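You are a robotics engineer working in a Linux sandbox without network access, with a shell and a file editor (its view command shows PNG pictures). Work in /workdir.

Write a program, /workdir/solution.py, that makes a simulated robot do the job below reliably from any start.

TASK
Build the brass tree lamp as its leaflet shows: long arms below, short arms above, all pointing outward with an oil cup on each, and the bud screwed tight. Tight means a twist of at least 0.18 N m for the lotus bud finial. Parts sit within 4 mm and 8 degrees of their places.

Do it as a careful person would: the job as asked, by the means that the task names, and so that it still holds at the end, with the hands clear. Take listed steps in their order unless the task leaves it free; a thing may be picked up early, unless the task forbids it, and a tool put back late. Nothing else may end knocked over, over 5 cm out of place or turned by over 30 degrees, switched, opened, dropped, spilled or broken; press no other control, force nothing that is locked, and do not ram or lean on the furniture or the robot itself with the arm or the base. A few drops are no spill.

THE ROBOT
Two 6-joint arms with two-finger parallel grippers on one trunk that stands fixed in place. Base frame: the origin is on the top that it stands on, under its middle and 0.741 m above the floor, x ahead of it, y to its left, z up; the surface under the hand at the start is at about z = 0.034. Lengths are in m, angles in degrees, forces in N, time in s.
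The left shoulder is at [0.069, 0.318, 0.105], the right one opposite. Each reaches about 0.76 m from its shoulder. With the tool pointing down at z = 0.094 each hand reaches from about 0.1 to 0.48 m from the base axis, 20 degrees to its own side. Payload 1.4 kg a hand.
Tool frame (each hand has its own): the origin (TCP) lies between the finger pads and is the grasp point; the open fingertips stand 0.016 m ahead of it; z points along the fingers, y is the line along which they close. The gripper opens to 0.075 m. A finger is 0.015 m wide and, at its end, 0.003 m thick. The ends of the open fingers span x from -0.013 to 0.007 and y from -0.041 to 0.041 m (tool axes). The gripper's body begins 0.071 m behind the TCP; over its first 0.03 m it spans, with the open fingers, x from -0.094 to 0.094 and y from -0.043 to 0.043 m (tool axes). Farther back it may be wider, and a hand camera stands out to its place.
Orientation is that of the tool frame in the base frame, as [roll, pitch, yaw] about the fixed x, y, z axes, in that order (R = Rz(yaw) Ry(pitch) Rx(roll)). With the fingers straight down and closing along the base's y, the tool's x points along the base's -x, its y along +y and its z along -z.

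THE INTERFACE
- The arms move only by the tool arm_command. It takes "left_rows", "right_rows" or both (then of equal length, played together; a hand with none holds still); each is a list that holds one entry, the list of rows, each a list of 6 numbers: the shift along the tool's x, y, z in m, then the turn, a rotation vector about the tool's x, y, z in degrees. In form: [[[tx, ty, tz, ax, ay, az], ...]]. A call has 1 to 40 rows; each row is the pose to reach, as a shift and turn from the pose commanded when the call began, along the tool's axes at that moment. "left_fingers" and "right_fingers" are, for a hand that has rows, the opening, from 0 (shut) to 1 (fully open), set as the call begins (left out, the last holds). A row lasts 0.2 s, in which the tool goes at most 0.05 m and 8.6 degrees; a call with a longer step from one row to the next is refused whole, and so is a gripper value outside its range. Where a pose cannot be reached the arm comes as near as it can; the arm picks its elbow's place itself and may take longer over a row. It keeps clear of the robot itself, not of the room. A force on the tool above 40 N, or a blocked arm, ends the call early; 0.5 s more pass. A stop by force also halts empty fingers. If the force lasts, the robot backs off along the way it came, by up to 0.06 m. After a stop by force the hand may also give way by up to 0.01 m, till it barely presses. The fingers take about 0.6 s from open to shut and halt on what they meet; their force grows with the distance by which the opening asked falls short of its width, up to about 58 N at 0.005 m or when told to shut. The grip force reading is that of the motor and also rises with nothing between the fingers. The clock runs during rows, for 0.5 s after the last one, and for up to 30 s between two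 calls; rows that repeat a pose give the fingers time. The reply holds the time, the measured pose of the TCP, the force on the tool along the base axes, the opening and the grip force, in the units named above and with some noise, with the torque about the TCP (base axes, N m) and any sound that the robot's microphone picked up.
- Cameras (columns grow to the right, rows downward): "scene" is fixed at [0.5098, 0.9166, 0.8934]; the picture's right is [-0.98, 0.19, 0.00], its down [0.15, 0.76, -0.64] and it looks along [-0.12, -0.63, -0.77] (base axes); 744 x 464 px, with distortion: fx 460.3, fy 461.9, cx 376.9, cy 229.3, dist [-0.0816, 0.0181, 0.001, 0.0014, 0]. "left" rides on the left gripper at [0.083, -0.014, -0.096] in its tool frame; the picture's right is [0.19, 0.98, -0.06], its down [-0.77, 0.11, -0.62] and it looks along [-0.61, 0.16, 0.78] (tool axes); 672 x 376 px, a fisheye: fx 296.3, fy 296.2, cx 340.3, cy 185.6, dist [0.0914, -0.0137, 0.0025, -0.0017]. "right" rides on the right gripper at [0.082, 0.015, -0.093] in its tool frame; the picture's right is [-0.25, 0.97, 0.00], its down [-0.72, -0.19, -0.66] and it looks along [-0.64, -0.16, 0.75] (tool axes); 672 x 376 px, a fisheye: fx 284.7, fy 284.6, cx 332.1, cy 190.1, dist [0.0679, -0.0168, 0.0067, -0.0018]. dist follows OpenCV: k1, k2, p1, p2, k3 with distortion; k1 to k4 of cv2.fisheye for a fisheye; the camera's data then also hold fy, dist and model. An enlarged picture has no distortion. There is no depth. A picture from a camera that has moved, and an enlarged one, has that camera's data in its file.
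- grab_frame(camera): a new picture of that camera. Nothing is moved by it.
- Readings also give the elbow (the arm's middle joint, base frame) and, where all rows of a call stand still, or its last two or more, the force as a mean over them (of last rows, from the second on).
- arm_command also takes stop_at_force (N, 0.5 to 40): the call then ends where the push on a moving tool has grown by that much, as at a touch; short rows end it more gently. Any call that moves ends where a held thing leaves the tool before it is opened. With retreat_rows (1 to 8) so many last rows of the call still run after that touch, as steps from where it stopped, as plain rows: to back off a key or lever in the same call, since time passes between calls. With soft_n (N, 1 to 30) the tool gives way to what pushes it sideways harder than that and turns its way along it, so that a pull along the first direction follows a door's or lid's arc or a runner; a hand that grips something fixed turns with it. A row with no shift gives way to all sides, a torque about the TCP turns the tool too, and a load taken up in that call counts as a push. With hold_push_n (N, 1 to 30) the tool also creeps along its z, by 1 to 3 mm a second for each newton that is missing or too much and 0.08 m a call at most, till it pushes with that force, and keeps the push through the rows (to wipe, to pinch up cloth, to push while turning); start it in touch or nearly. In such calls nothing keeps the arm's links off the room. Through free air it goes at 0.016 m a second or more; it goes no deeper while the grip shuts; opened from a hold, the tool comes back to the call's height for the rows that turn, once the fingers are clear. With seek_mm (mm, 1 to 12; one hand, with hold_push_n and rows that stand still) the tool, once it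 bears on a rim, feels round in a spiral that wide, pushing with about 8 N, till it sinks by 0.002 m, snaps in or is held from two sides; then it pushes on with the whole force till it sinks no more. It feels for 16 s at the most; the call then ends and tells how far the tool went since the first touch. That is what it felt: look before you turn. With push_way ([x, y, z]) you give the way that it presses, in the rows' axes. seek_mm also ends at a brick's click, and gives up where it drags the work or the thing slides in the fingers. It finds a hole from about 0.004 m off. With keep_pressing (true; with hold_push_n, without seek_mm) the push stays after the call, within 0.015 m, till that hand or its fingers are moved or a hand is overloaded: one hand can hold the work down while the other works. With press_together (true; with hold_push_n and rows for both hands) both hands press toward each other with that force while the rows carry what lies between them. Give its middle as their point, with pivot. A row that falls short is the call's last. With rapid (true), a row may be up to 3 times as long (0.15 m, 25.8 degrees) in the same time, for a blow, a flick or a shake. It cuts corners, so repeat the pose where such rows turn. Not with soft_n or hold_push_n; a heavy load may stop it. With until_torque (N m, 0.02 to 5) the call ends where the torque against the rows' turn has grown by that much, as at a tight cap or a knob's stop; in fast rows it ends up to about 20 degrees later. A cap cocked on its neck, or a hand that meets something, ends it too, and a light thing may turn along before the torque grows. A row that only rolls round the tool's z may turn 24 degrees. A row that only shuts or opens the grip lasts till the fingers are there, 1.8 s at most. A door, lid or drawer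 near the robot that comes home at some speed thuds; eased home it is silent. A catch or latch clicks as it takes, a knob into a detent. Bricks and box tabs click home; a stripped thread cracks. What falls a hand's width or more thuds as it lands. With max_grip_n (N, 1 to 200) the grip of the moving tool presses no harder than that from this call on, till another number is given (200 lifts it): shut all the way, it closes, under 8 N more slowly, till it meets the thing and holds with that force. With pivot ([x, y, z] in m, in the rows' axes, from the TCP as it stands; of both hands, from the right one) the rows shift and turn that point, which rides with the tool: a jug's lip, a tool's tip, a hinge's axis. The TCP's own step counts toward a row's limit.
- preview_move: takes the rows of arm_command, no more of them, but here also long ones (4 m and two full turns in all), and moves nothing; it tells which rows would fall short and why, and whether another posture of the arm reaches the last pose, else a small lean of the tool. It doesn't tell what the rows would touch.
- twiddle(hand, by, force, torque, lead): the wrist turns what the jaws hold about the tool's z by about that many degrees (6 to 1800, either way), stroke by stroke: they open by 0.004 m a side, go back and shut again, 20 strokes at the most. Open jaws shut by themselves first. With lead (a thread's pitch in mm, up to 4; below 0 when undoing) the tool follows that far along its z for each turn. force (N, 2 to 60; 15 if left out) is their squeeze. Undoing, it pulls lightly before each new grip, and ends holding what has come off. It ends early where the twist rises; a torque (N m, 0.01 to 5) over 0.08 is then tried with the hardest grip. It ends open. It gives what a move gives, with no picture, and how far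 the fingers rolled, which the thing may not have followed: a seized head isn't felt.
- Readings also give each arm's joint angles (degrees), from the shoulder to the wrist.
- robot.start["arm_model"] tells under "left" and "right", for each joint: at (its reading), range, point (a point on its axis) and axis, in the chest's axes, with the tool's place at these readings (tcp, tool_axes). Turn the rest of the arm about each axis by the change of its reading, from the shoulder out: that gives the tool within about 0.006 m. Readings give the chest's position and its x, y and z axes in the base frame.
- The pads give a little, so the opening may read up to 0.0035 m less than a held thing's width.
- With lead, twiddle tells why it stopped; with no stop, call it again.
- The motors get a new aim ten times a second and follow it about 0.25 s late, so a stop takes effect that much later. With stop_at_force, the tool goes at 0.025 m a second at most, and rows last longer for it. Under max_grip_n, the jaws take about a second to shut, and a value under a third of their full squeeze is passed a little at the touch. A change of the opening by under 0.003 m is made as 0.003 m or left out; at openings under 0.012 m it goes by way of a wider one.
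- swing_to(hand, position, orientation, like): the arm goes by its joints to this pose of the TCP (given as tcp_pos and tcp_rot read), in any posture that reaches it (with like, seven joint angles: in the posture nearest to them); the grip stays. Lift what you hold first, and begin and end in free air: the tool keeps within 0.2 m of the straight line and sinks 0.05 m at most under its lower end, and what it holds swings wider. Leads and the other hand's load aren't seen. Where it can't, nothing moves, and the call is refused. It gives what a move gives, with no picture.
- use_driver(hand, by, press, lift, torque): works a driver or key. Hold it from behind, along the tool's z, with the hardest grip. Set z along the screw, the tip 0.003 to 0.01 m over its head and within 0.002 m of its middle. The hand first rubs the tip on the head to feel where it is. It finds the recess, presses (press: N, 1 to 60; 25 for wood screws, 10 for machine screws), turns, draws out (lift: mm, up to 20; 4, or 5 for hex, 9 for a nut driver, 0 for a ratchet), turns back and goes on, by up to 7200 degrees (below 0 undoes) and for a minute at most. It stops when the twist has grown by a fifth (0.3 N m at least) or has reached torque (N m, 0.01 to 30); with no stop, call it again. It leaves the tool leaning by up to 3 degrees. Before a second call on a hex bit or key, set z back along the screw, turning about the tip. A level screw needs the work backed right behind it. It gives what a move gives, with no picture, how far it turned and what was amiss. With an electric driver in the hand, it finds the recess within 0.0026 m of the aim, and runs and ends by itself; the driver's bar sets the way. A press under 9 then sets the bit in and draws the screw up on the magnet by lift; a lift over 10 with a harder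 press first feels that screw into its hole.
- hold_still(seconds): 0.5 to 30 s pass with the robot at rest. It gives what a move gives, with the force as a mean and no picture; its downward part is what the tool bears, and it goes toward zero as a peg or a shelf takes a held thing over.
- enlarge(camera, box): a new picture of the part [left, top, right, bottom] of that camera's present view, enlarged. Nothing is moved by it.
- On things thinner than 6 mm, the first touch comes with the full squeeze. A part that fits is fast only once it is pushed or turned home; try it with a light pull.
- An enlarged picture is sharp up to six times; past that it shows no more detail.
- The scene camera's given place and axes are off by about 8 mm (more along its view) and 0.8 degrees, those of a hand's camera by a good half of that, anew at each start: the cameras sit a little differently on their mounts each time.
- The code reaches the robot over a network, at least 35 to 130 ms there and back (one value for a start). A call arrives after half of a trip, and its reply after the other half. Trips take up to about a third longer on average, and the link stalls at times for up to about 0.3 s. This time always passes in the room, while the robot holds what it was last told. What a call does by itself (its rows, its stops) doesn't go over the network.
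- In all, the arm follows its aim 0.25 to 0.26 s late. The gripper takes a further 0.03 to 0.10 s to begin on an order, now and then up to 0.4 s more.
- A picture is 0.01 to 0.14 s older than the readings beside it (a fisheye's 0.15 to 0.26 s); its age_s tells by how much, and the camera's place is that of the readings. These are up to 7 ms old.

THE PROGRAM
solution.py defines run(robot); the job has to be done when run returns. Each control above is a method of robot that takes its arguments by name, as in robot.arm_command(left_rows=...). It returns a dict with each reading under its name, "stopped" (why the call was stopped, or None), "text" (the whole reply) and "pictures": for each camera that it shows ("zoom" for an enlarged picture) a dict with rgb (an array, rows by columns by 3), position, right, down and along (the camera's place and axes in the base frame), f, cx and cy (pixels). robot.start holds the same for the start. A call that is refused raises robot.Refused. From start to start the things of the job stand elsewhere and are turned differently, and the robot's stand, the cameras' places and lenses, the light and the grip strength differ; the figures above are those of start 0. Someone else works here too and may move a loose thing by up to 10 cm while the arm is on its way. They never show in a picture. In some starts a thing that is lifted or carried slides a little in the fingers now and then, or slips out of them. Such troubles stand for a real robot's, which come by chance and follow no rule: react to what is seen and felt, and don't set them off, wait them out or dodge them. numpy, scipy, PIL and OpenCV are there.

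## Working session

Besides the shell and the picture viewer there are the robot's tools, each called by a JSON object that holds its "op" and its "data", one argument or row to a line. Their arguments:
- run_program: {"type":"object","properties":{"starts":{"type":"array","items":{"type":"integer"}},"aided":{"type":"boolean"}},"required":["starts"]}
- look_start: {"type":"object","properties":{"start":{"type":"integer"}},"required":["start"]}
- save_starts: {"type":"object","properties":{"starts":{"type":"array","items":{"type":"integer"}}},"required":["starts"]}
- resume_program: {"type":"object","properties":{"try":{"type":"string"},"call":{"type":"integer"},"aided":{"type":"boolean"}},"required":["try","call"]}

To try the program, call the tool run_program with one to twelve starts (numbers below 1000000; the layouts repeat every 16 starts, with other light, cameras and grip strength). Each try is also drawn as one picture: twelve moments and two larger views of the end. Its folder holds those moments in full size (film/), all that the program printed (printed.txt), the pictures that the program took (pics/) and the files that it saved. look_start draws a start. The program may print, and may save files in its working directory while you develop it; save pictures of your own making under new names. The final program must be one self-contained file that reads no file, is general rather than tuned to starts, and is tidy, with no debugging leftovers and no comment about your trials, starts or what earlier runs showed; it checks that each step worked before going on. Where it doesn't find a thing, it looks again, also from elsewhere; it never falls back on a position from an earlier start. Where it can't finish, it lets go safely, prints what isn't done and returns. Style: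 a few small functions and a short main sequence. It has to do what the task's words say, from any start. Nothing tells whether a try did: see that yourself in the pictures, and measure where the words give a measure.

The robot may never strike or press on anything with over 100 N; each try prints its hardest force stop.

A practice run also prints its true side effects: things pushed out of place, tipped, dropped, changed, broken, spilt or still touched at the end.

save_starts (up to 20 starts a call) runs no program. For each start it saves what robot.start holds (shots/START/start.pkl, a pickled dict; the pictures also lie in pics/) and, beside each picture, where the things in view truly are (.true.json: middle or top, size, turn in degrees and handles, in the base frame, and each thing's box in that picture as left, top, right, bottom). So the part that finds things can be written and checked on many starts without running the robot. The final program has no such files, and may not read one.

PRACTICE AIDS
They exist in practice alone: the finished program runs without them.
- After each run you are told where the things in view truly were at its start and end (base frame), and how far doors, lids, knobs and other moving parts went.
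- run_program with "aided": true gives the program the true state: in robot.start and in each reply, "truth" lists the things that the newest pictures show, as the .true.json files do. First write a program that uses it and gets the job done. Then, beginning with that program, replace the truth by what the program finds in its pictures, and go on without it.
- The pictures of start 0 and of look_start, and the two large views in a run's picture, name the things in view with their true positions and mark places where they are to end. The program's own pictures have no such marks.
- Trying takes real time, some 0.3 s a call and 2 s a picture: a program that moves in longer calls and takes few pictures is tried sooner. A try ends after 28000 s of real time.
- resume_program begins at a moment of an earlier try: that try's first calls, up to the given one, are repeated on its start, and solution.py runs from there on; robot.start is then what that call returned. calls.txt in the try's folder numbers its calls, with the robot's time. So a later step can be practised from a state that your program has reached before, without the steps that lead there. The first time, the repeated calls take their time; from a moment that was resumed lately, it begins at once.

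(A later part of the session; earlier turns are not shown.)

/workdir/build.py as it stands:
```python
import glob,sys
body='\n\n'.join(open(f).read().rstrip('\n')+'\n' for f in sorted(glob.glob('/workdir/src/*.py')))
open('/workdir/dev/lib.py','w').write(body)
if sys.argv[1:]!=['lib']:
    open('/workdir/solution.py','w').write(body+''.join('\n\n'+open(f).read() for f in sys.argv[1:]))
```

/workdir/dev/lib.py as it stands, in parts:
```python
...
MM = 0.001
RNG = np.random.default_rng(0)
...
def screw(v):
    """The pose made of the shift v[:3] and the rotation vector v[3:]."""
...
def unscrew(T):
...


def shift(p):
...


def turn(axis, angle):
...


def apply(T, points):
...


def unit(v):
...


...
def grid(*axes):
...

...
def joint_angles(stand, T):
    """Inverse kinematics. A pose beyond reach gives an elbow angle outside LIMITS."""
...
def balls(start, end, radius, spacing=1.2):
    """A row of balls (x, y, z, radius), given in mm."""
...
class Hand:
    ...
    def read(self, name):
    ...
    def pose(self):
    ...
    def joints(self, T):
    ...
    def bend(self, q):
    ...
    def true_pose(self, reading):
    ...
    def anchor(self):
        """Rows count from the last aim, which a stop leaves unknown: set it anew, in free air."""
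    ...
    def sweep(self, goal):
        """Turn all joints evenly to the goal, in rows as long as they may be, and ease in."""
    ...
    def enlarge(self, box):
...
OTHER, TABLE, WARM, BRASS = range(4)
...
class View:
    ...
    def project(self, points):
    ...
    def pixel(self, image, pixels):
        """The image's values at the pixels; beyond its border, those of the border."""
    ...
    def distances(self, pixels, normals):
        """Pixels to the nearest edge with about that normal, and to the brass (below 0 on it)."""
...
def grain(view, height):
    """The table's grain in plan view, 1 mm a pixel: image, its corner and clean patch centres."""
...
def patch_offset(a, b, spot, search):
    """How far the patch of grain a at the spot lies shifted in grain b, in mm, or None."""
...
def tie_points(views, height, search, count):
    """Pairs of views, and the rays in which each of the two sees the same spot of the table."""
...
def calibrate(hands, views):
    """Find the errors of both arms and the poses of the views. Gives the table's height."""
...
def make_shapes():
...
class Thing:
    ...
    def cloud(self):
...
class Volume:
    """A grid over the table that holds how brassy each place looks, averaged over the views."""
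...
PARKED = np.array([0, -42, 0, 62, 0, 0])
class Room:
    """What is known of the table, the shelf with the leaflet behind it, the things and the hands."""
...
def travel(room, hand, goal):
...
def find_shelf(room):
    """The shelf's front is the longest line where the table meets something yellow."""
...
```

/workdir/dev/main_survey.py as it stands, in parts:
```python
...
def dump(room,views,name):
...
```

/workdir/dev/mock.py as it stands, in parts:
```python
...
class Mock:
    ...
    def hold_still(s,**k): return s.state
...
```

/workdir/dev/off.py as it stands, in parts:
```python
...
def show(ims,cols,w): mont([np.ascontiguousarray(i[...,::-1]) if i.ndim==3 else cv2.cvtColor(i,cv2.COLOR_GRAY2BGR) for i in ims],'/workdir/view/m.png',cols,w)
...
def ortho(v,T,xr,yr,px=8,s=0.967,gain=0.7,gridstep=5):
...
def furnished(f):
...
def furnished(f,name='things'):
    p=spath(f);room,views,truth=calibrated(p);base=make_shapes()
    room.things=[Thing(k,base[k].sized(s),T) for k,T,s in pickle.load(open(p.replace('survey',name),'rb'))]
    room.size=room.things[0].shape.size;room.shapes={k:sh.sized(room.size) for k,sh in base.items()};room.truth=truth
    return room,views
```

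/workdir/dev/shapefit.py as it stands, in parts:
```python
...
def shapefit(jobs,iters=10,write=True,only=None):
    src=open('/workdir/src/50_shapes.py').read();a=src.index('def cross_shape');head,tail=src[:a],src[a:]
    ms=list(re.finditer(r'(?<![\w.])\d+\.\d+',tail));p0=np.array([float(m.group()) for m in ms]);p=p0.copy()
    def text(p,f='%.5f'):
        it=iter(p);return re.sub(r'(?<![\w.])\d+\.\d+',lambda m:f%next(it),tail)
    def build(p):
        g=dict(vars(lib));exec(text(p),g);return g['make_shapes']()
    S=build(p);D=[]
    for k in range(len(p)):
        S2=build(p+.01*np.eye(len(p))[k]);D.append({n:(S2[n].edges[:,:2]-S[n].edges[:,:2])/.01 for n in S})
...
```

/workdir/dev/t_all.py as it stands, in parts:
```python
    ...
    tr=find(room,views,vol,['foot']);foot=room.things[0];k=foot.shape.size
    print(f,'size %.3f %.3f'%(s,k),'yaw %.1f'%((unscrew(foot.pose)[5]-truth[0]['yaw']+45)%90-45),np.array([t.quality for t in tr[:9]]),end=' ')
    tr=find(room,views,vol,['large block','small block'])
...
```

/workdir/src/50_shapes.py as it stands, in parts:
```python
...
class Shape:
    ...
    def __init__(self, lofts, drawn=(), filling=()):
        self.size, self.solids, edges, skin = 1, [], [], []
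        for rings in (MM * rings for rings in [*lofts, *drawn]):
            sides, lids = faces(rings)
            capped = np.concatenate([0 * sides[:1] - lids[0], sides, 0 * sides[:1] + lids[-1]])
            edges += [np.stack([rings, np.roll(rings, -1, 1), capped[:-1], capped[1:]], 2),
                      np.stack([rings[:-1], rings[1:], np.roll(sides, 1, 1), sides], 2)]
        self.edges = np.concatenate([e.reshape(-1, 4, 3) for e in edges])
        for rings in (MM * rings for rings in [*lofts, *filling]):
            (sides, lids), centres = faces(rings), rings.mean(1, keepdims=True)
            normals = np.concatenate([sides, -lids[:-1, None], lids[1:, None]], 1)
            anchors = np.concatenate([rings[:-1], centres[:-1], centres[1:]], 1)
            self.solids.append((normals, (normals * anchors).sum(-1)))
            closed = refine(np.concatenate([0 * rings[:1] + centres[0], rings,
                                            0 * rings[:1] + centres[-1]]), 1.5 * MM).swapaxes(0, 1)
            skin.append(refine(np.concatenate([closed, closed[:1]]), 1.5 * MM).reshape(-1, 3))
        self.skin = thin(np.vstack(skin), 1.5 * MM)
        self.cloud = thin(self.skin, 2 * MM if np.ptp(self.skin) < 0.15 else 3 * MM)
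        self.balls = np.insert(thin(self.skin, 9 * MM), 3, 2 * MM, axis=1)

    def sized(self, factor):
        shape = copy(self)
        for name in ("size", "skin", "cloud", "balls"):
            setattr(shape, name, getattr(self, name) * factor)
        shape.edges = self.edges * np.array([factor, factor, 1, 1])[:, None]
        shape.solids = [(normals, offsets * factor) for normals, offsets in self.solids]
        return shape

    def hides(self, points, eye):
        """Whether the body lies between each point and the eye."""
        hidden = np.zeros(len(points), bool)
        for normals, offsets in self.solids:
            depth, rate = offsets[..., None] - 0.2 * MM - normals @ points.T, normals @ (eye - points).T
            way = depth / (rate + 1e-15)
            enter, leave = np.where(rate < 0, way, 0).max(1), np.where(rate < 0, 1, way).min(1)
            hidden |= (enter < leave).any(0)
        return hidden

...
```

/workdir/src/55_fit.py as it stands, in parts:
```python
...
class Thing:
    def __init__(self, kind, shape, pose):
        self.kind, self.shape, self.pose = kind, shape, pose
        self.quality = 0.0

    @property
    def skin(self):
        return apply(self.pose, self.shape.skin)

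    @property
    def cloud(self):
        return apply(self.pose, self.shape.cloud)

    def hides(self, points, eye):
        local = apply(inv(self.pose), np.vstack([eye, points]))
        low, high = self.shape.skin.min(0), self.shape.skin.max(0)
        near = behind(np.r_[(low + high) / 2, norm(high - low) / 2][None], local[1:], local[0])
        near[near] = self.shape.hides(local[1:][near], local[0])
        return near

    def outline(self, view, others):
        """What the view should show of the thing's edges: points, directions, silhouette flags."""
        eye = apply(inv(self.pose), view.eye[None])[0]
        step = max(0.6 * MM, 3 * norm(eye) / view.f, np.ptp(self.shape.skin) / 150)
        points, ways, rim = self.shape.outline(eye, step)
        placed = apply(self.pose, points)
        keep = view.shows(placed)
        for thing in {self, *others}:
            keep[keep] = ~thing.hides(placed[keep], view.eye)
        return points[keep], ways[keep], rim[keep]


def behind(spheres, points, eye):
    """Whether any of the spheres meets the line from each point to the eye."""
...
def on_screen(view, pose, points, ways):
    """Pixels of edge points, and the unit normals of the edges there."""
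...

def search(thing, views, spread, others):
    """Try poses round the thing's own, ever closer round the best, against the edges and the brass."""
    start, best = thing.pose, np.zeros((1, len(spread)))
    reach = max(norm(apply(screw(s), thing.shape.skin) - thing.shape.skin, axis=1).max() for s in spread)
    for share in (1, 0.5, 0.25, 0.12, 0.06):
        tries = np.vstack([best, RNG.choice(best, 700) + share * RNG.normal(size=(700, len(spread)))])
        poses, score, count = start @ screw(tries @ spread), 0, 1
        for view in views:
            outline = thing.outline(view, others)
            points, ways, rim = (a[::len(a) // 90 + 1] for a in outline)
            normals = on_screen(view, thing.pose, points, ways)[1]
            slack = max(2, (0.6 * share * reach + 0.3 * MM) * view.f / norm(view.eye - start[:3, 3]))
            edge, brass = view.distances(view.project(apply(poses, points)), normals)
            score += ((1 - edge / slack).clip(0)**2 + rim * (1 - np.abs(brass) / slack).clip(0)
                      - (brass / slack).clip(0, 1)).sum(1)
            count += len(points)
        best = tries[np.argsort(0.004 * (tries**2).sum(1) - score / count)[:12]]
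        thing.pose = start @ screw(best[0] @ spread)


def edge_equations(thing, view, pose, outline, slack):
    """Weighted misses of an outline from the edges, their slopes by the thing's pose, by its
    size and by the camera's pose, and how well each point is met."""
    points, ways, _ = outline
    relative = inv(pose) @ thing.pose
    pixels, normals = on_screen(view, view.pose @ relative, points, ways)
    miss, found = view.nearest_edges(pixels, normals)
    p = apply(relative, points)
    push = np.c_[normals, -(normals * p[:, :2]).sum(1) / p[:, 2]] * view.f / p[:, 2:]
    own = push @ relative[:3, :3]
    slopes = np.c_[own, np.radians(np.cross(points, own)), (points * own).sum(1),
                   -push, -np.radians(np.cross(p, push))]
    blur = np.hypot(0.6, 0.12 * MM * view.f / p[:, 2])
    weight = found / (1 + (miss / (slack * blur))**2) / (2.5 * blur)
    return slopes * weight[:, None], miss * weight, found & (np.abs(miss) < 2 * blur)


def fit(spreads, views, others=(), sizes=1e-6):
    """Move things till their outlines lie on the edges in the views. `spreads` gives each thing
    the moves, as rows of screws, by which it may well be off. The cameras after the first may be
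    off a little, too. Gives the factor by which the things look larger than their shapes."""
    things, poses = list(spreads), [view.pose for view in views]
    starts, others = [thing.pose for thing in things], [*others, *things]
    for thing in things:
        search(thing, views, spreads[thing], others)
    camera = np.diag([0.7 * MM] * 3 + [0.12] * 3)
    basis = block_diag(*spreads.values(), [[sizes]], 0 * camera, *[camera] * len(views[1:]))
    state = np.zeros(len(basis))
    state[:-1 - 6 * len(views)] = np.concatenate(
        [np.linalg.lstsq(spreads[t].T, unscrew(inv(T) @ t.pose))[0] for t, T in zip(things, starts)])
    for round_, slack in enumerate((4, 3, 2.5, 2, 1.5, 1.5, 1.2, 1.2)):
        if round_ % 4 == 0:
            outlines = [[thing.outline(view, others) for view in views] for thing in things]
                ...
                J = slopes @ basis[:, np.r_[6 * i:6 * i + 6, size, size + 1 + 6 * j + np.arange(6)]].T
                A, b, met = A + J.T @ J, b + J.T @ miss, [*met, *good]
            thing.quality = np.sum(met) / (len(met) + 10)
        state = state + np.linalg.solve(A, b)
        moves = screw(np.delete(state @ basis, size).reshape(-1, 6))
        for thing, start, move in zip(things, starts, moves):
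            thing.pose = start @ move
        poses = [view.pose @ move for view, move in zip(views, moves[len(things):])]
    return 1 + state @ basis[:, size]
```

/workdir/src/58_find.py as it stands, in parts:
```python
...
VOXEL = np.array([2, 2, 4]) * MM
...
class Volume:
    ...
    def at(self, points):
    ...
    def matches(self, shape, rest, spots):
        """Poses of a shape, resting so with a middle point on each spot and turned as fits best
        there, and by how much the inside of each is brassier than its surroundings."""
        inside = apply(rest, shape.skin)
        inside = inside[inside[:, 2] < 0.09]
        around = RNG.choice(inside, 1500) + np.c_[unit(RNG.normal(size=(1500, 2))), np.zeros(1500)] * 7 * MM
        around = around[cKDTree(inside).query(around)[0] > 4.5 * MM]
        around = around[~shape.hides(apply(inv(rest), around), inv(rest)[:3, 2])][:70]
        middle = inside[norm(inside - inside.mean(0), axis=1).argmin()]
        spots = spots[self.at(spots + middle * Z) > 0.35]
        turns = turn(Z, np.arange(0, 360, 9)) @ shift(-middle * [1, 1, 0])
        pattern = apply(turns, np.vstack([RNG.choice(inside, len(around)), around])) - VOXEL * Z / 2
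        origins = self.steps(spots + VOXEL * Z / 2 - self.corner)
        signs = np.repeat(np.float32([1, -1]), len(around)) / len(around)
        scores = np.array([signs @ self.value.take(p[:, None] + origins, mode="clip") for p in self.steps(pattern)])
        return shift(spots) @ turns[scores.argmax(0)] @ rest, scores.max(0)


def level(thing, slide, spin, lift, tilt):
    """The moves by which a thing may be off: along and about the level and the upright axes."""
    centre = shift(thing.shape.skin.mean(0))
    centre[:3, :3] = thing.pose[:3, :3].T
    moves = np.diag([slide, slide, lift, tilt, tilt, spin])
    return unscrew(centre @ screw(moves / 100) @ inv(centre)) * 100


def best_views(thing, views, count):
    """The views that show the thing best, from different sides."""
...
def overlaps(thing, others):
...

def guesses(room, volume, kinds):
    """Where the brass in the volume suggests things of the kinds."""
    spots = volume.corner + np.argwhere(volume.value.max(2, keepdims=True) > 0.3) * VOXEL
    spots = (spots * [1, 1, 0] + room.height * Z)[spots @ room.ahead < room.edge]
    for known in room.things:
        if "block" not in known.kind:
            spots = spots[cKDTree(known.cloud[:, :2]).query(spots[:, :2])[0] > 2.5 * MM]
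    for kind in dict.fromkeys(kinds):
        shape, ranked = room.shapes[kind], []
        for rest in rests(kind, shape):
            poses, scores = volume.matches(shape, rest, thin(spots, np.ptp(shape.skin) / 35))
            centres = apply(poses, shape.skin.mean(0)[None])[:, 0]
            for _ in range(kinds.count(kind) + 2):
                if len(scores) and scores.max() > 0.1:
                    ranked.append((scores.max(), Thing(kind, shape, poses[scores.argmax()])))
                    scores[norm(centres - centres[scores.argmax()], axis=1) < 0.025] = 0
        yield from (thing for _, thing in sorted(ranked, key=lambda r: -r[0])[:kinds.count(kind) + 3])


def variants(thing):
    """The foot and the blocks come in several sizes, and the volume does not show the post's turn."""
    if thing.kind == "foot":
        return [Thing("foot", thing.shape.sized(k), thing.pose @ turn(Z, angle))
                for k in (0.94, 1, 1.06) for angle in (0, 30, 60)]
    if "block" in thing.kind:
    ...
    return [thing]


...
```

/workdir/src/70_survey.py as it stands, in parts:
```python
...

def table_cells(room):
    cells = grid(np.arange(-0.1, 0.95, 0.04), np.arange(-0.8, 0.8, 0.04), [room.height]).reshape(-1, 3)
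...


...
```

View /workdir/view/m.png

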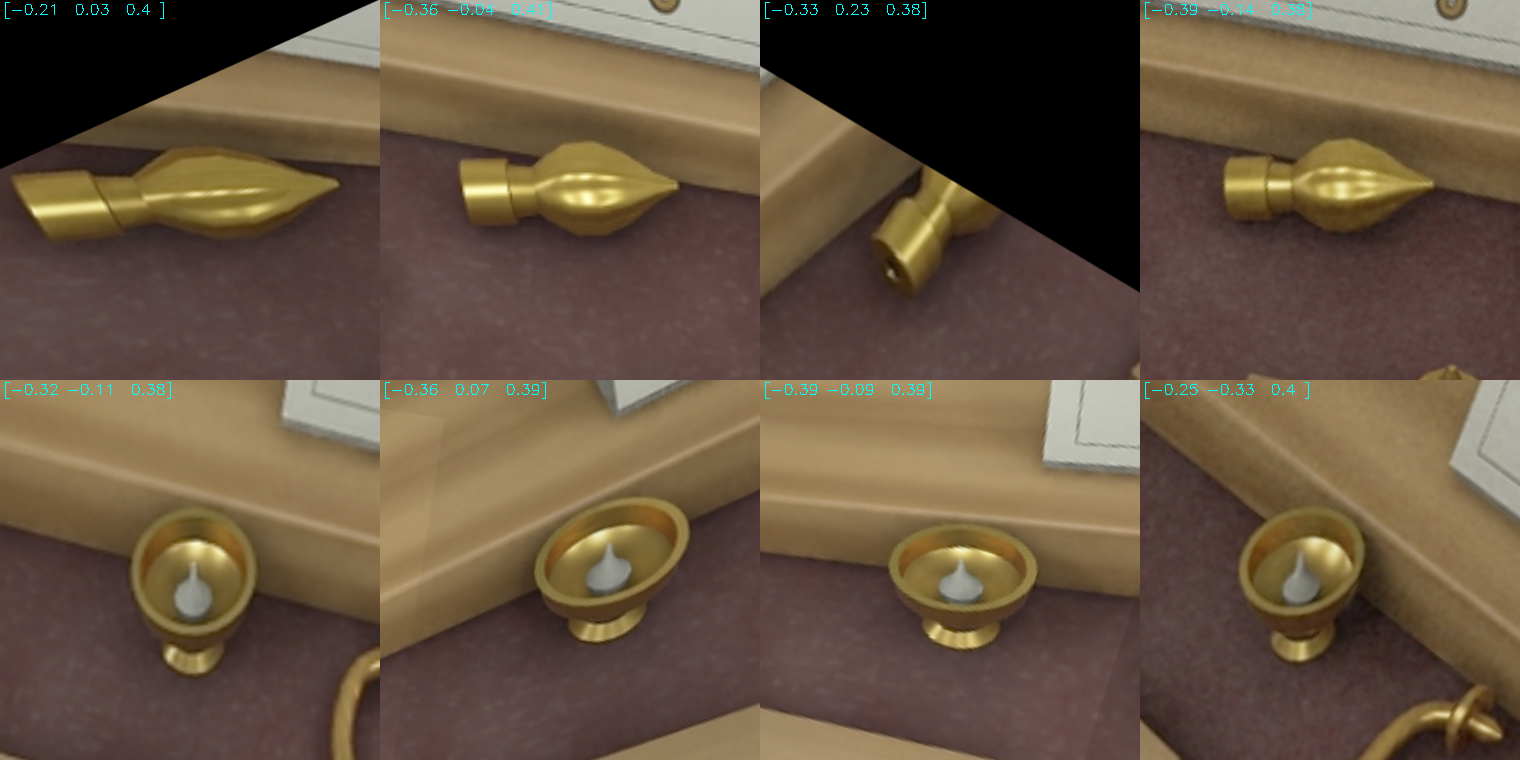

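```bash
cd /workdir && python3 - <<'E'
p='/workdir/src/58_find.py';s=open(p).read()
a=s.index('def guesses(room');b=s.index('    for kind in dict.fromkeys')
s=s[:a]+'''def guesses(room, volume, kinds):
    """Where the brass in the volume suggests things of the kinds."""
    places = volume.corner * [1, 1, 0] + grid(*map(np.arange, volume.value.shape[:2]), [0])[:, :, 0] * VOXEL
    volume.value[places @ room.ahead > room.edge - 2 * MM] = 0
    for known in room.things:
        if "block" not in known.kind:
            low = known.cloud[known.cloud[:, 2] < room.height + 0.035] * [1, 1, 0]
            volume.value[cKDTree(low).query(places, distance_upper_bound=3 * MM)[0] < 1] = 0
    spots = places[volume.value.max(2) > 0.3] + room.height * Z
'''+s[b:]
s=s.replace('''        spots = spots[self.at(spots + middle * Z) > 0.35]''','''        spots = spots[self.at(spots + middle * Z) > 0.3]''')
s=s.replace('''        inside = apply(rest, shape.skin)
        inside = inside[inside[:, 2] < 0.09]''','''        inside = apply(rest, shape.cloud)
        inside = inside[inside[:, 2] < 0.09]''')
open(p,'w').write(s)
p='/workdir/src/70_survey.py';s=open(p).read()
s=s.replace('''def table_cells(room):''','''def refine_shelf(room, views):
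    """Place the shelf's front where the hand cameras see the table end."""
    along = np.cross(Z, room.ahead)
    marks = grid(np.arange(-0.07, 0.07, MM), np.arange(-0.8, 0.8, 0.01))
    points = marks @ [room.ahead, along] + room.edge * room.ahead + room.height * Z
    table = sum(v.pixel(np.int8((v.colours == TABLE) & v.filled), v.project(points)) for v in views)
    steps = table[:-4] - table[4:]
    lines = []
    for slope in np.arange(-0.05, 0.05, 0.001):
        sums, bins = np.histogram(marks[2:-2] @ [1, -slope], 100, (-0.05, 0.05), weights=1.0 * steps)
        lines.append((sums.max(), bins[sums.argmax()], slope))
    _, offset, slope = max(lines)
    room.ahead, room.edge = unit(room.ahead - slope * along), (room.edge + offset) / np.hypot(1, slope)


def table_cells(room):''')
open(p,'w').write(s)
p='/workdir/dev/t_all.py';s=open(p).read()
s=s.replace("    vol=","    e=room.edge;refine_shelf(room,views);print('%.3f'%(room.edge-e),end=' ');vol=").replace("np.array([t.quality for t in tr[:9]]),","")
open(p,'w').write(s)
p='/workdir/dev/off.py';s=open(p).read()
s=s.replace("base=make_shapes()\n","base=make_shapes();refine_shelf(room,views)\n")
open(p,'w').write(s)
E
python3 build.py lib; cd dev; cat > all.sh <<'E'
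#!/bin/bash
# usage: all.sh script.py  -> runs over all surveyed starts in two processes
export OMP_NUM_THREADS=1 OPENBLAS_NUM_THREADS=1
python3 $1 ${A:-6 12 16 17 18 19 20 21} > /tmp/o1 2>&1 & python3 $1 ${B:-23 24 26 27 29 30 31} > /tmp/o2 2>&1; wait; cat /tmp/o1 /tmp/o2
E
chmod +x all.sh; ./all.sh t_all.py
```

```text
0.010 6 size 1.011 1.016 yaw 0.6 la0.62/1.033 43s
-0.008 12 size 0.967 0.974 yaw -0.8 sm0.82/0.955 la0.76/0.939 44s
-0.001 16 size 0.935 0.943 yaw 0.2 sm0.84/0.927 la0.58/0.959 45s
0.020 17 size 1.043 1.047 yaw -0.7 la0.53/1.063 46s
0.044 18 size 0.984 0.980 yaw -0.1 sm0.81/1.006 la0.76/0.997 47s
-0.001 19 size 0.946 0.953 yaw 1.8 sm0.78/0.934 la0.77/0.967 46s
0.020 20 size 1.076 1.086 yaw 1.4 sm0.76/1.060 46s
0.037 21 size 0.929 0.950 yaw -3.8 la0.71/0.945 sm0.61/0.942 48s
0.016 23 size 0.962 0.970 yaw -0.9 sm0.80/0.944 la0.74/0.986 43s
0.027 24 size 1.011 1.020 yaw 1.3 sm0.70/1.033 la0.51/1.039 44s
0.017 26 size 1.011 1.007 yaw -3.1 la0.68/0.981 45s
0.015 27 size 1.011 1.018 yaw 1.3 sm0.78/1.030 45s
0.015 29 size 1.011 1.016 yaw 1.9 sm0.75/0.988 47s
0.025 30 size 1.043 1.050 yaw -0.1 sm0.77/1.025 47s
-0.007 31 size 1.060 1.071 yaw -0.4 sm0.75/1.043 la0.43/1.100 47s
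```

```bash
cd /workdir/dev; cat > a.py <<'E'
from off import *
ims=[]
for f in (6,17,20,21,29,31):
    room,views=furnished(f,'big');vol=Volume(room,views,np.array([-.1,-.6]),np.array([.9,.8]))
    im=(vol.value[:,:,[5,1,17]]*255).astype(np.uint8);G=vol.corner+grid(*map(np.arange,im.shape[:2]),[0])[:,:,0]*VOXEL
    im[np.abs(G@room.ahead-room.edge)<.001]=(0,255,255);ims.append(im)
show(ims,3,560)
E
time python3 a.py
```

```text
real	0m47.638s
user	1m1.384s
sys	0m3.716s
```

View /workdir/view/m.png

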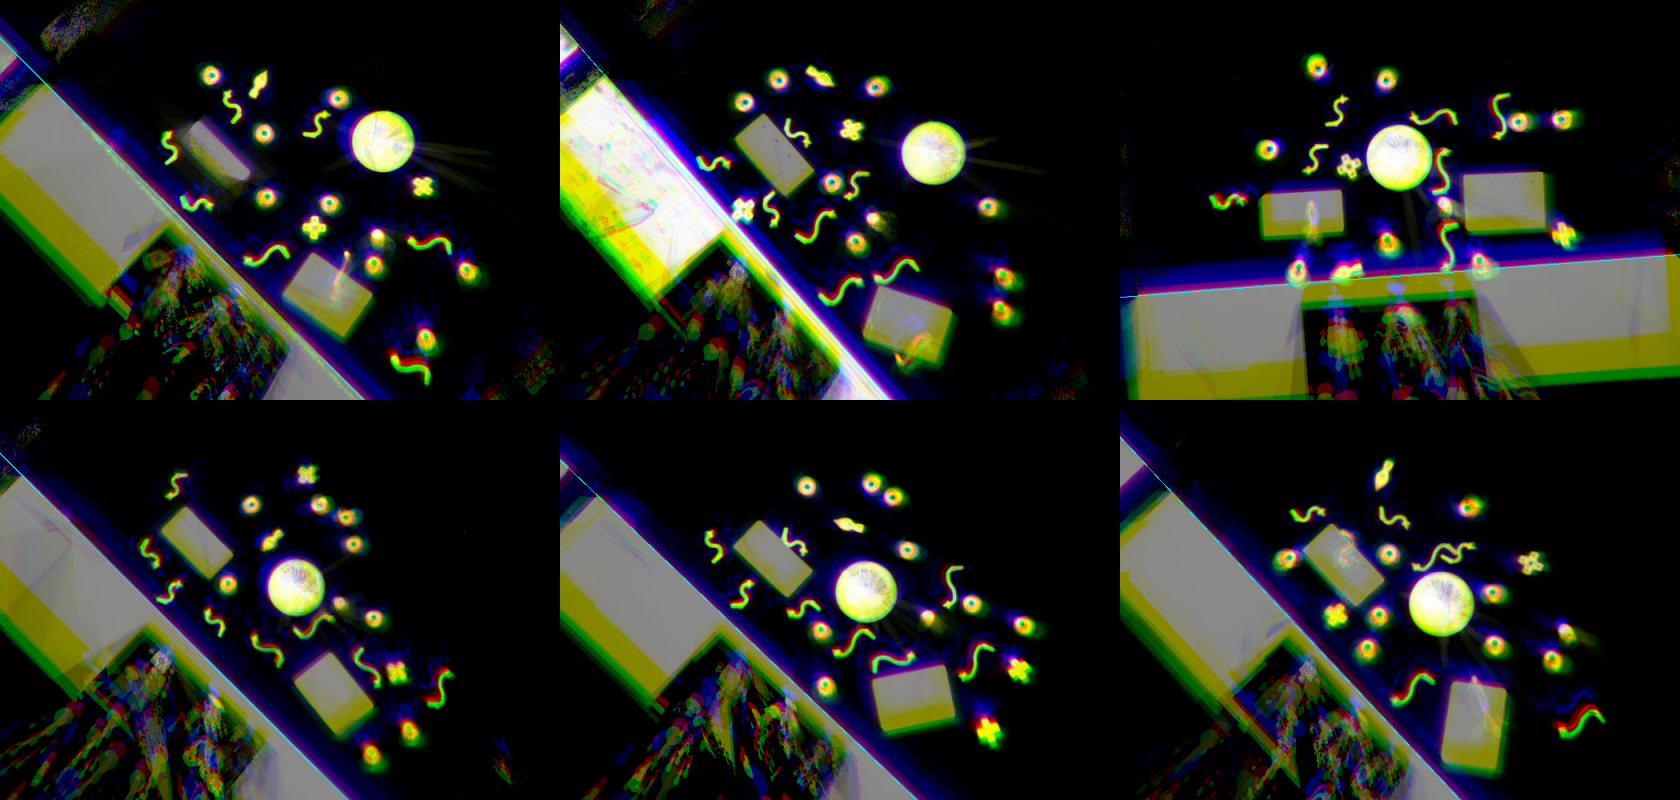

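```bash
cd /workdir && python3 - <<'E'
p='/workdir/src/55_fit.py';s=open(p).read()
a=s.index('def search(');b=s.index('def edge_equations')
s=s[:a]+'''def search(thing, views, spread, others, sizes):
    """Try poses and sizes round the thing's own, ever closer round the best, against the edges
    and the brass."""
    start, shape, best = thing.pose, thing.shape, np.zeros((1, len(spread) + 1))
    reach = max(norm(apply(screw(spread), shape.balls[:, :3]) - shape.balls[:, :3], axis=2).max(),
                sizes * np.abs(shape.balls).max())
    for share in (1, 0.5, 0.25, 0.12, 0.06):
        tries = np.vstack([best, RNG.choice(best, 700) + share * RNG.normal(size=(700, len(spread) + 1))])
        poses, score, count = start @ screw(tries[:, 1:] @ spread), 0, 1
        poses[:, :3, :3] *= (1 + sizes * tries[:, :1, None]) * shape.size / thing.shape.size
        for view in views:
            outline = thing.outline(view, others)
            points, ways, rim = (a[::len(a) // 90 + 1] for a in outline)
            normals = on_screen(view, thing.pose, points, ways)[1]
            slack = max(2, (0.6 * share * reach + 0.3 * MM) * view.f / norm(view.eye - start[:3, 3]))
            edge, brass = view.distances(view.project(apply(poses, points)), normals)
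            score += ((1 - edge / slack).clip(0)**2 + rim * (1 - np.abs(brass) / slack).clip(0)
                      - (brass / slack).clip(0, 1)).sum(1)
            count += len(points)
        best = tries[np.argsort(0.004 * (tries**2).sum(1) - score / count)[:12]]
        thing.pose, thing.shape = start @ screw(best[0, 1:] @ spread), shape.sized(1 + sizes * best[0, 0])


'''+s[b:]
s=s.replace('''off a little, too. Gives the factor by which the things look larger than their shapes."""''','''off a little, too, and the things' size by the share `sizes`."""''')
s=s.replace("sizes=1e-6):","sizes=0):").replace("search(thing, views, spreads[thing], others)","search(thing, views, spreads[thing], others, sizes)")
s=s.replace('''    return 1 + state @ basis[:, size]''','''    for thing in things:
        thing.shape = thing.shape.sized(1 + state @ basis[:, size])''')
s=s.replace('''        low, high = self.shape.skin.min(0), self.shape.skin.max(0)
        near = behind(np.r_[(low + high) / 2, norm(high - low) / 2][None], local[1:], local[0])
        near[near] = self.shape.hides(local[1:][near], local[0])''','''        near = behind(self.shape.bounds[None], local[1:], local[0])
        if near.any():
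            near[near] = self.shape.hides(local[1:][near], local[0])''')
s=s.replace("np.ptp(self.shape.skin) / 150","self.shape.bounds[3] / 60")
s=s.replace('''    def hides(self, points, eye):
        local''','''    @property
    def centre(self):
        return apply(self.pose, self.shape.bounds[None, :3])[0]

    def hides(self, points, eye):
        local''')
s=s.replace("for thing in {self, *others}:","for thing in dict.fromkeys([self, *others]):")
open(p,'w').write(s)
p='/workdir/src/50_shapes.py';s=open(p).read()
s=s.replace('''        self.balls = np.insert''','''        middle = (self.skin.min(0) + self.skin.max(0)) / 2
        self.bounds = np.r_[middle, norm(self.skin - middle, axis=1).max()]
        self.balls = np.insert''').replace('"cloud", "balls")','"cloud", "bounds", "balls")')
open(p,'w').write(s)
p='/workdir/src/58_find.py';s=open(p).read()
a=s.index('def variants(');
s=s[:a]+'''def fit_guess(thing, views, others):
    """Only the foot and the blocks are of unknown size; the volume does not show the post's turn."""
    if "block" in thing.kind:
        fit({thing: level(thing, 6 * MM, 5, 2 * MM, 0.2)}, views, others, 0.04)
    elif thing.kind == "foot":
        fit({thing: level(thing, 5 * MM, 0.1, MM, 0.2)}, views, others, 0.04)
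        turned = [Thing("foot", thing.shape, thing.pose @ turn(Z, angle)) for angle in range(0, 90, 15)]
        for foot in turned:
            fit({foot: level(foot, MM, 5, MM, 0.2)}, views, others, 0.005)
        return max(turned, key=lambda foot: foot.quality)
    else:
        fit({thing: level(thing, 3 * MM, 5, MM, 2)}, views, others)
    return thing


def find(room, views, volume, kinds):
    """Add to the room those things of the kinds that the views show."""
    tried, kinds = [], list(kinds)
    for thing in guesses(room, volume, kinds):
        if not overlaps(thing, room.things) and (chosen := best_views(thing, views, 4)):
            tried.append(fit_guess(thing, chosen, room.things))
    for thing in sorted(tried, key=lambda thing: -thing.quality):
        if thing.kind in kinds and thing.quality > 0.3 and not overlaps(thing, room.things):
            room.things.append(thing)
            kinds.remove(thing.kind)
    return tried
'''
s=s.replace('''        around = RNG.choice(inside, 1500) + np.c_[unit(RNG.normal(size=(1500, 2))), np.zeros(1500)] * 7 * MM
        around = around[cKDTree(inside).query(around)[0] > 4.5 * MM]
        around = around[~shape.hides(apply(inv(rest), around), inv(rest)[:3, 2])][:70]''','''        count, off = (80, 7 * MM) if shape.bounds[3] < 0.08 else (250, 18 * MM)
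        around = RNG.choice(inside, 4000) + unit(RNG.normal(size=(4000, 3)) * [1, 1, 0]) * off
        around = around[cKDTree(inside).query(around)[0] > 0.65 * off][:2 * count]
        around = around[~shape.hides(apply(inv(rest), around), inv(rest)[:3, 2])][:count]''')
s=s.replace("centre = shift(thing.shape.skin.mean(0))","centre = shift(thing.shape.bounds[:3])")
s=s.replace('''            centres = apply(poses, shape.skin.mean(0)[None])[:, 0]''','''            centres = apply(poses, shape.bounds[None, :3])[:, 0]''')
s=s.replace("axis=1) < 0.025] = 0","axis=1) < 0.6 * shape.bounds[3]] = 0")
open(p,'w').write(s)
E
python3 build.py lib; cd dev; ./all.sh t_all.py
```

```text
0.010 6 size 1.011 1.015 yaw 0.7 la0.56/0.998 18s
-0.008 12 size 0.967 0.975 yaw -2.4 la0.76/0.940 sm0.75/0.961 16s
-0.001 16 size 0.935 0.944 yaw -0.3 sm0.81/0.926 la0.58/0.923 16s
0.020 17 size 1.043 1.049 yaw -1.3 sm0.79/1.018 la0.65/1.010 17s
0.044 18 size 0.984 0.994 yaw -0.1 sm0.79/1.006 la0.61/0.986 18s
-0.001 19 size 0.946 0.953 yaw 2.0 sm0.77/0.966 la0.67/0.965 17s
0.020 20 size 1.076 1.086 yaw 1.6 sm0.77/1.062 la0.75/1.044 18s
0.037 21 size 0.929 0.938 yaw -2.3 sm0.78/0.917 la0.71/0.905 18s
0.016 23 size 0.962 0.972 yaw -0.5 sm0.79/0.944 la0.66/0.942 17s
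0.027 24 size 1.011 1.020 yaw 0.4 sm0.75/1.033 la0.53/1.026 17s
0.017 26 size 1.011 1.021 yaw 1.3 sm0.71/0.993 la0.69/0.980 17s
0.015 27 size 1.011 1.018 yaw 5.0 sm0.74/0.990 la0.61/0.991 17s
0.015 29 size 1.011 1.015 yaw 1.3 sm0.72/0.986 la0.67/1.013 17s
0.025 30 size 1.043 1.050 yaw 0.4 sm0.80/1.028 la0.71/1.009 16s
-0.007 31 size 1.060 1.071 yaw 0.0 la0.69/1.031 sm0.68/1.045 17s
```

```bash
cd /workdir/dev; cat > a.py <<'E'
from off import *
ims=[]
for f in (12,20,21,30):
    room,views=furnished(f,'big')
    for t in sorted(room.things[1:],key=lambda t:t.kind):
        vs=best_views(t,views,3);T=t.pose@shift(.022*room.size/1.008*Z)
        im=np.mean([ortho(v,T,(-105,105),(-75,75),px=2.6,s=room.size/1.008,gridstep=10) for v in vs],0).astype(np.uint8);ims.append(im)
        print(f,t.kind,t.shape.size/room.size*1.008,(t.pose[2,3]-room.height)*1e3)
show(ims[0::2][:3]+ims[1::2][:3],3,546)
E
time python3 a.py
```

```text
12 large block 0.9719734586447454 2.101809422805627
12 small block 0.9937176836368328 0.8338026050622518
20 large block 0.968788429838547 3.415065613480629
20 small block 0.9853740300357371 2.207373126645669
21 large block 0.9729826690535355 2.659018643495572
21 small block 0.9855330298018274 3.088477262877373
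30 large block 0.9690140081658695 3.4879067895898612
30 small block 0.9871460308199423 2.674568101565715
real	0m7.461s
user	0m12.343s
sys	0m0.860s
```

View /workdir/view/m.png

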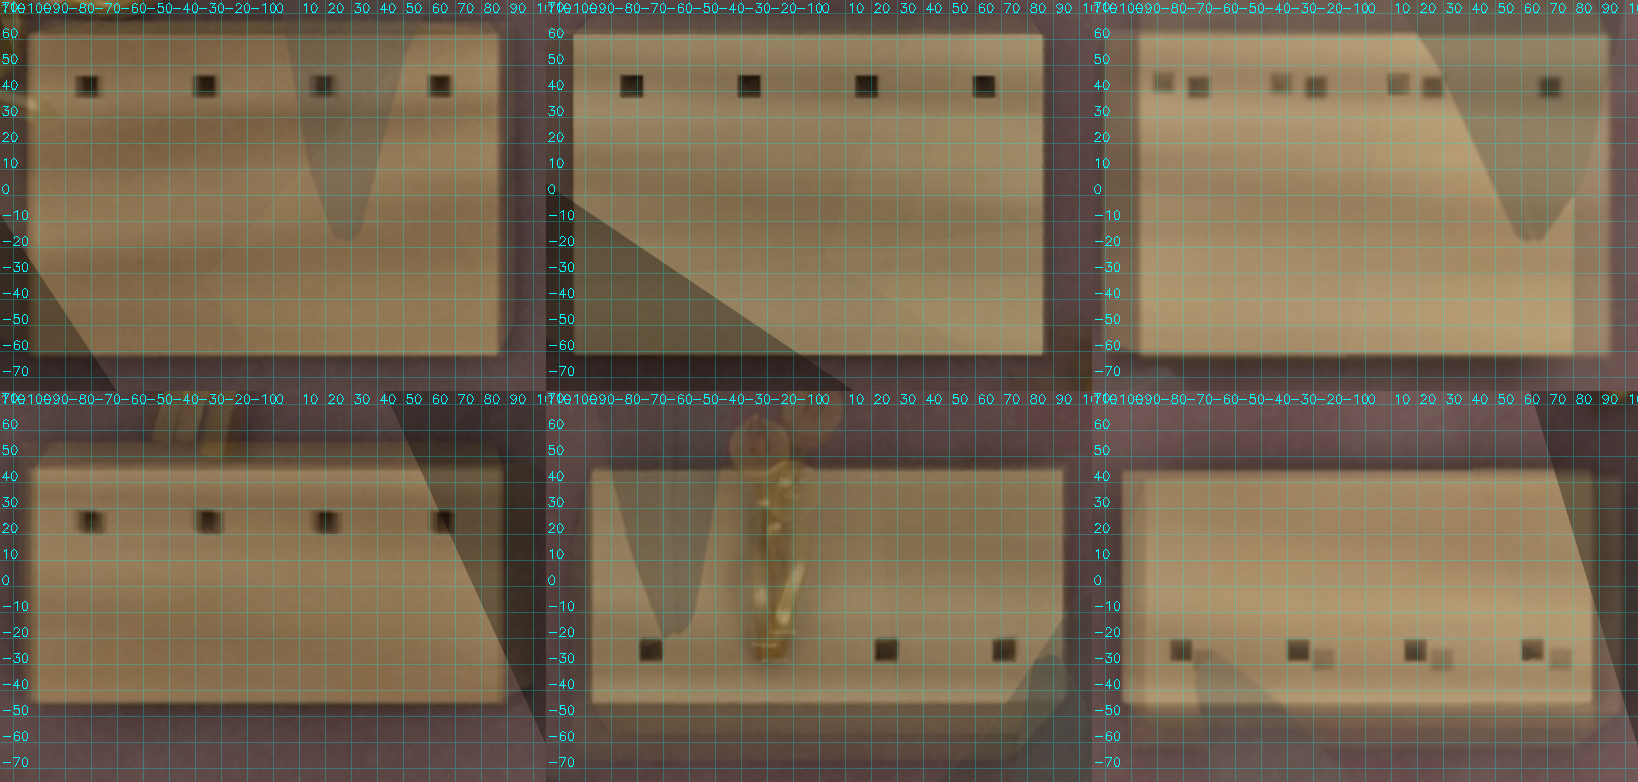

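```bash
cd /workdir/dev; cat > a.py <<'E'
from off import *
for f in sys.argv[1:]:
    room,views=furnished(f,'big');h=room.hands[0];k=np.r_[[1e3]*3,[1]*15,[1e3]*3,[1]*3];print(h.errors*k)
    pairs,_=tie_points(views,room.height,4,25);print(np.bincount(pairs.ravel()))
    room.height=calibrate(room.hands,views);print(h.errors*k)
    pairs,_=tie_points(views,room.height,4,25);print(np.bincount(pairs.ravel()))
    for i,v in enumerate(views[:13]):
        r=unscrew(inv(v.hand.true_pose(v.reading)@v.hand.mount)@v.pose)*[1e3,1e3,1e3,1,1,1]
        print(i,r,joint_angles(v.hand.nominal,v.reading).round())
E
A=16 B=21 ./all.sh a.py
```

```text
[ 8.7   2.81 -1.66  0.55 -0.92  0.    1.39  0.42  0.28  4.99 -2.09 -1.52 -0.    0.06  0.05  0.29  0.66 -0.   -0.22  0.78  4.14  0.27  0.37  0.26]
[385 425 272 306 232 339 161 293 384 159 277   0 231 140 289 255   0  41  10   9 358 366 375 215 283 161]
[ 8.74  2.84 -1.62  0.55 -0.91  0.    1.39  0.41  0.28  4.99 -2.09 -1.52 -0.    0.06  0.05  0.29  0.66 -0.   -0.19  0.81  4.1   0.27  0.36  0.26]
[379 423 272 312 233 333 161 295 384 161 276   0 236 149 274 250   0  41  10   9 353 372 377 217 288 161]
0 [ 0.03  0.06  0.64 -0.03 -0.01 -0.07] [-19. -35.  16.  78. -30. -50.]
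1 [ 0.01 -0.75  0.77 -0.07 -0.01  0.12] [   7.  -31.   22.   79.  -36. -101.]
2 [ 0.28 -0.24  0.08  0.01  0.09 -0.03] [ 33.   4. -20.  78. -20. -80.]
3 [ 0.37  0.08 -0.33  0.06  0.2  -0.06] [ 66.  22. -26.  84. -44. -88.]
4 [-0.79  0.19  0.2  -0.06 -0.19 -0.15] [  15.   13.   -4.   25.  -47. -107.]
5 [ 0.07  0.51  0.21 -0.08 -0.05 -0.08] [-54.   4. -16.  83. -26. -80.]
6 [-0.1   0.24 -0.63 -0.03  0.07  0.02] [-79.  30. -46.  69. -47. -68.]
7 [-0.01 -0.41 -0.68  0.32  0.03 -0.24] [ -85.  -37.   17.   63.   -9. -100.]
8 [ 0.46  1.31  0.51 -0.2   0.08  0.22] [-86. -40.  23.  66.  42.  95.]
9 [ 0.62 -0.55 -0.15  0.1   0.08  0.18] [-27. -12.  17.  51.  56. 102.]
10 [-0.33 -0.13 -0.6   0.02 -0.06  0.02] [ 17.   4. -26.  83.   4. 101.]
11 [ 0.  0. -0. -0.  0. -0.] [ -3.  42. -68.  81.  27. 104.]
12 [-0.62 -0.28  0.03 -0.01 -0.22  0.07] [-98.  16. -30.  56.  16.  94.]
[-9.17 -1.31  1.02 -0.19 -0.08 -0.   -1.92 -0.65  0.21 -6.11  1.31  0.64 -0.    0.07  0.06  0.31  0.61 -0.   -2.49 -1.33  5.52 -0.08  0.21  0.33]
[222 235 237   1 149  53   0 230 243   2 277 334 111 128  17  59 229 376 283 316 253 281 264 263 307  40]
[-9.06 -0.64  1.66 -0.17 -0.21 -0.   -1.87 -0.62  0.39 -6.18  1.32  0.68 -0.    0.06  0.06  0.32  0.61  0.   -2.53 -1.63  6.02 -0.1   0.23  0.35]
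[224 235 234  11 136  52   6 229 240  15 216 339 100 124  13  49 230 377 275 301 252 274 271 265 303  35]
0 [ 0.44 -0.14 -0.13  0.09  0.06  0.17] [ 25. -41.   9.  77.   2. 105.]
1 [-0.04  0.14 -0.3  -0.12  0.05 -0.13] [ 17.   4. -26.  83.   3. 101.]
2 [ 0.33  0.18  0.19 -0.1   0.05 -0.02] [-20.  -1.  -4.  77.  42.  98.]
3 [ 0.01 -0.08  0.01  0.03  0.    0.  ] [-86. -40.  23.  66.  42.  95.]
4 [-0.69  0.27 -0.24  0.05 -0.13 -0.12] [-98.  16. -30.  55.  17.  93.]
5 [ 0.02  0.03 -0.02 -0.02  0.    0.01] [ 31.  36. -61.  72.  20. 104.]
6 [-0.09  0.1  -0.03 -0.04 -0.04  0.  ] [   4.   39.  -56.   64.  -20. -102.]
7 [0.23 0.19 0.15 0.   0.03 0.11] [ 33.   4. -20.  78. -19. -80.]
8 [-0.14  0.2  -0.42 -0.02 -0.02 -0.01] [ -43.    4.  -17.   81.   -8. -105.]
9 [ 0.05 -0.08  0.    0.03  0.02  0.01] [-83. -36.  17.  77. -21. -87.]
10 [-0.28 -0.57 -0.04  0.16 -0.12 -0.12] [ -42.  -35.   29.   53.  -43. -109.]
11 [ 0.17 -0.23  0.82 -0.01  0.09  0.14] [   7.  -31.   22.   78.  -36. -102.]
12 [-0.07 -0.04  0.09 -0.06  0.01 -0.02] [-82.  23. -41.  56. -25. -69.]
```

```bash
cd /workdir/dev; cat > a.py <<'E'
from off import *
from scipy.optimize import least_squares
room,views=furnished(21,'big')
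for t in room.things[1:]: print(t.kind,[views.index(v) for v in best_views(t,views,3)])
def resect(room,views,i,search=60):
    v=views[i];P0=v.pose
    for search in (search,8):
        g=[grain(w,room.height) for w in views];A=[];B=[]
        for j in range(len(views)):
            if j!=i:
                for spot in sorted(g[i][2]&g[j][2]):
                    try: o=patch_offset(g[j],g[i],np.array(spot),search)
                    except Exception: o=None
                    if o is not None: A.append([*np.array(spot)*MM,room.height]);B.append(v.project(np.array([*(spot+o)*MM,room.height])))
        A=np.array(A);B=np.array(B)
        if len(A)<5: print(i,'few');return
        def r(x): v.pose=P0@screw(x*[1e-3,1e-3,1e-3,1,1,1]);return (v.project(A)-B).ravel()
        s=least_squares(r,np.zeros(6),loss='soft_l1');s=least_squares(r,s.x,loss='cauchy');r(s.x)
    print(i,len(A),np.median(np.abs(s.fun)),s.x,v.hand.joints(v.tool)-v.hand.joints(P0@inv(v.hand.mount)),v.hand.joints(v.tool).round());v.pose=P0
for i in (5,6,14,15,25): resect(room,views,i,40)
room,views=furnished(16,'big');resect(room,views,11,50)
E
python3 a.py
```

```text
small block [8, 18, 3]
large block [20, 1, 6]
5 254 0.3789537982466129 [-5.19  8.08 -0.65  1.11  1.04  0.34] [-0.98 -4.56  9.21 -5.57  1.74 -0.69] [ 28.  31. -51.  60.  23. 104.]
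6 320 0.15546502882062896 [-8.35 -0.84  9.14 -0.54 -0.05 -0.46] [ 0.58  5.6  -9.79  4.18  0.19  0.05] [   3.   44.  -65.   62.  -19. -102.]
14 17 0.43693095534058557 [-1.54 -8.58  2.63 -1.13  0.33  0.44] [-3.26  0.45 -0.33 -1.19  2.69 -2.7 ] [ -61.  -32.   18.   72.  -33. -115.]
15 60 0.16258320474199195 [ 0.89 -0.33 -0.39 -0.02 -0.1   0.04] [-0.13 -0.2   0.22 -0.09  0.08 -0.02] [ -99.  -12.  -11.   80.   -8. -104.]
25 40 0.3216127742298909 [-1.57  1.25 -1.11  0.15  0.3   0.11] [ 0.46 -0.43  0.15  0.04 -0.27  0.22] [-98. -33.  11.  83. -14. 110.]
11 420 0.15641108247041302 [-17.1   -2.71  -5.25  -0.06  -0.3   -0.97] [ 0.83 -9.29 17.29 -7.37 -0.37 -0.1 ] [ -1.  34. -50.  79.  24. 102.]
```

```bash
cd /workdir; cat > dev/main_x.py <<'E'
import pickle
def run(robot):
    np.set_printoptions(precision=1,suppress=True,linewidth=200)
    room=Room(robot);find_shelf(room)
    for hand in room.hands:
        hand.anchor();hand.sweep(hand.q + [0, -12, -12, 10, 0, 0]);hand.sweep([hand.q[0], *PARKED[1:]])
    h=room.hands[0];out=[]
    for q in ([17,4,-26,83,4,101],[-3,42,-67.5,81,27,104],[17,4,-26,83,4,101],[-3,36,-56,75,27,104],[40,42,-67.5,81,27,104]):
        q=np.array(q,float);travel(room,h,q+h.bend(q));print(h.reply['text'][:60].replace('\n',' '),h.read('joint angles'),joint_angles(h.nominal,h.reading))
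        for k in range(3):
            p=h.enlarge([216,0,456,240]);out.append(p);print('  ',np.array(p['position'])*1e3,p.get('age_s'))
            if k: r=robot.hold_still(seconds=1)
    pickle.dump(out,open('x.pkl','wb'))
E
python3 build.py dev/main_x.py
```

```text
(no output)
```

{"op": "run_program", "data": {
  "starts": [16],
  "aided": true
}}

```text
start 16: the program ran to its end; ended at 42 s after 37 calls; force stops 0; side effects: none; picture: runs/016_start16/film.png
truly, at the start (base frame, m): lamp foot middle [0.319, 0.349, 0.085], turned 19.0 degrees; large cross middle [0.415, 0.595, 0.009], turned 20.0 degrees; long lamp arm middle [0.628, 0.572, 0.006], turned 69.0 degrees; oil cup middle [0.475, 0.224, 0.014], turned -151.0 degrees; long lamp arm middle [0.616, 0.156, 0.006], turned 148.0 degrees; oil cup middle [0.417, 0.186, 0.014], turned -111.0 degrees; long lamp arm middle [0.745, 0.245, 0.006], turned -116.0 degrees; oil cup middle [0.373, 0.519, 0.014], turned -30.0 degrees; long lamp arm middle [0.513, 0.407, 0.006], turned -26.0 degrees; oil cup middle [0.437, 0.307, 0.014], turned 30.0 degrees; small cross middle [0.526, -0.016, 0.009], turned 84.0 degrees; short lamp arm middle [0.536, 0.101, 0.006], turned -119.0 degrees; oil cup middle [0.358, 0.135, 0.014], turned 150.0 degrees; short lamp arm middle [0.417, 0.088, 0.006], turned -34.0 degrees; oil cup middle [0.207, 0.055, 0.014], turned -95.0 degrees; short lamp arm middle [0.218, -0.166, 0.006], turned 58.0 degrees
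truly, at the end (base frame, m): lamp foot middle [0.319, 0.349, 0.085], turned 19.0 degrees; large cross middle [0.415, 0.595, 0.009], turned 20.0 degrees; long lamp arm middle [0.628, 0.572, 0.006], turned 69.0 degrees; oil cup middle [0.475, 0.224, 0.014], turned -151.0 degrees; long lamp arm middle [0.616, 0.156, 0.006], turned 148.0 degrees; oil cup middle [0.417, 0.186, 0.014], turned -111.0 degrees; long lamp arm middle [0.745, 0.245, 0.006], turned -116.0 degrees; oil cup middle [0.373, 0.519, 0.014], turned -30.0 degrees; long lamp arm middle [0.513, 0.407, 0.006], turned -26.0 degrees; oil cup middle [0.437, 0.307, 0.014], turned 30.0 degrees; small cross middle [0.526, -0.016, 0.009], turned 84.0 degrees; short lamp arm middle [0.536, 0.101, 0.006], turned -119.0 degrees; oil cup middle [0.358, 0.135, 0.014], turned 150.0 degrees; short lamp arm middle [0.417, 0.088, 0.006], turned -34.0 degrees; short lamp arm middle [0.218, -0.166, 0.006], turned 58.0 degrees; oil cup middle [0.09, -0.099, 0.014], turned 64.0 degrees
time_s: 15.2 left_tcp_pos: [0.3932, 0.4586, 0.3125] left_tcp [ -16.9    3.6    0.    64.7   82.4   94.1 -100.4] [ 16.9   3.6 -25.4  82.5   4.1 100.4]
   [320.5 521.4 399. ] 0.2
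   [320.6 521.4 399.1] 0.22
   [320.5 521.4 399.1] 0.208
time_s: 20.9 left_tcp_pos: [0.5799, 0.3848, 0.3009] left_tcp [   3.2   40.9    0.    24.3   80.   116.8 -103.7] [ -3.1  40.6 -65.2  79.7  26.8 103.7]
   [513.2 424.5 404.1] 0.217
   [513.2 424.5 404.1] 0.203
   [513.2 424.5 404.1] 0.215
time_s: 26.5 left_tcp_pos: [0.3928, 0.458, 0.3111] left_tcp_ [ -16.6    3.9    0.    64.5   83.1   94.6 -101.1] [ 16.6   3.9 -25.6  83.1   4.6 101.1]
   [321.9 520.6 399. ] 0.224
   [321.9 520.6 399. ] 0.22
   [321.9 520.6 399. ] 0.208
time_s: 32.1 left_tcp_pos: [0.5756, 0.3869, 0.3001] left_tcp [   2.9   36.3    0.    33.    75.3  116.7 -103.8] [ -2.9  36.3 -56.8  75.3  26.7 103.8]
   [507.9 426.8 403.2] 0.214
   [507.8 426.8 403.2] 0.21
   [507.8 426.8 403.2] 0.221
time_s: 38.6 left_tcp_pos: [0.3863, 0.7216, 0.3046] left_tcp [ -40.    43.     0.    20.4   80.3  116.9 -104.2] [ 40.   43.1 -70.   80.5  26.9 104.2]
   [309.1 703.7 406.6] 0.226
   [309.  703.6 406.7] 0.202
   [309.  703.6 406.7] 0.201
```

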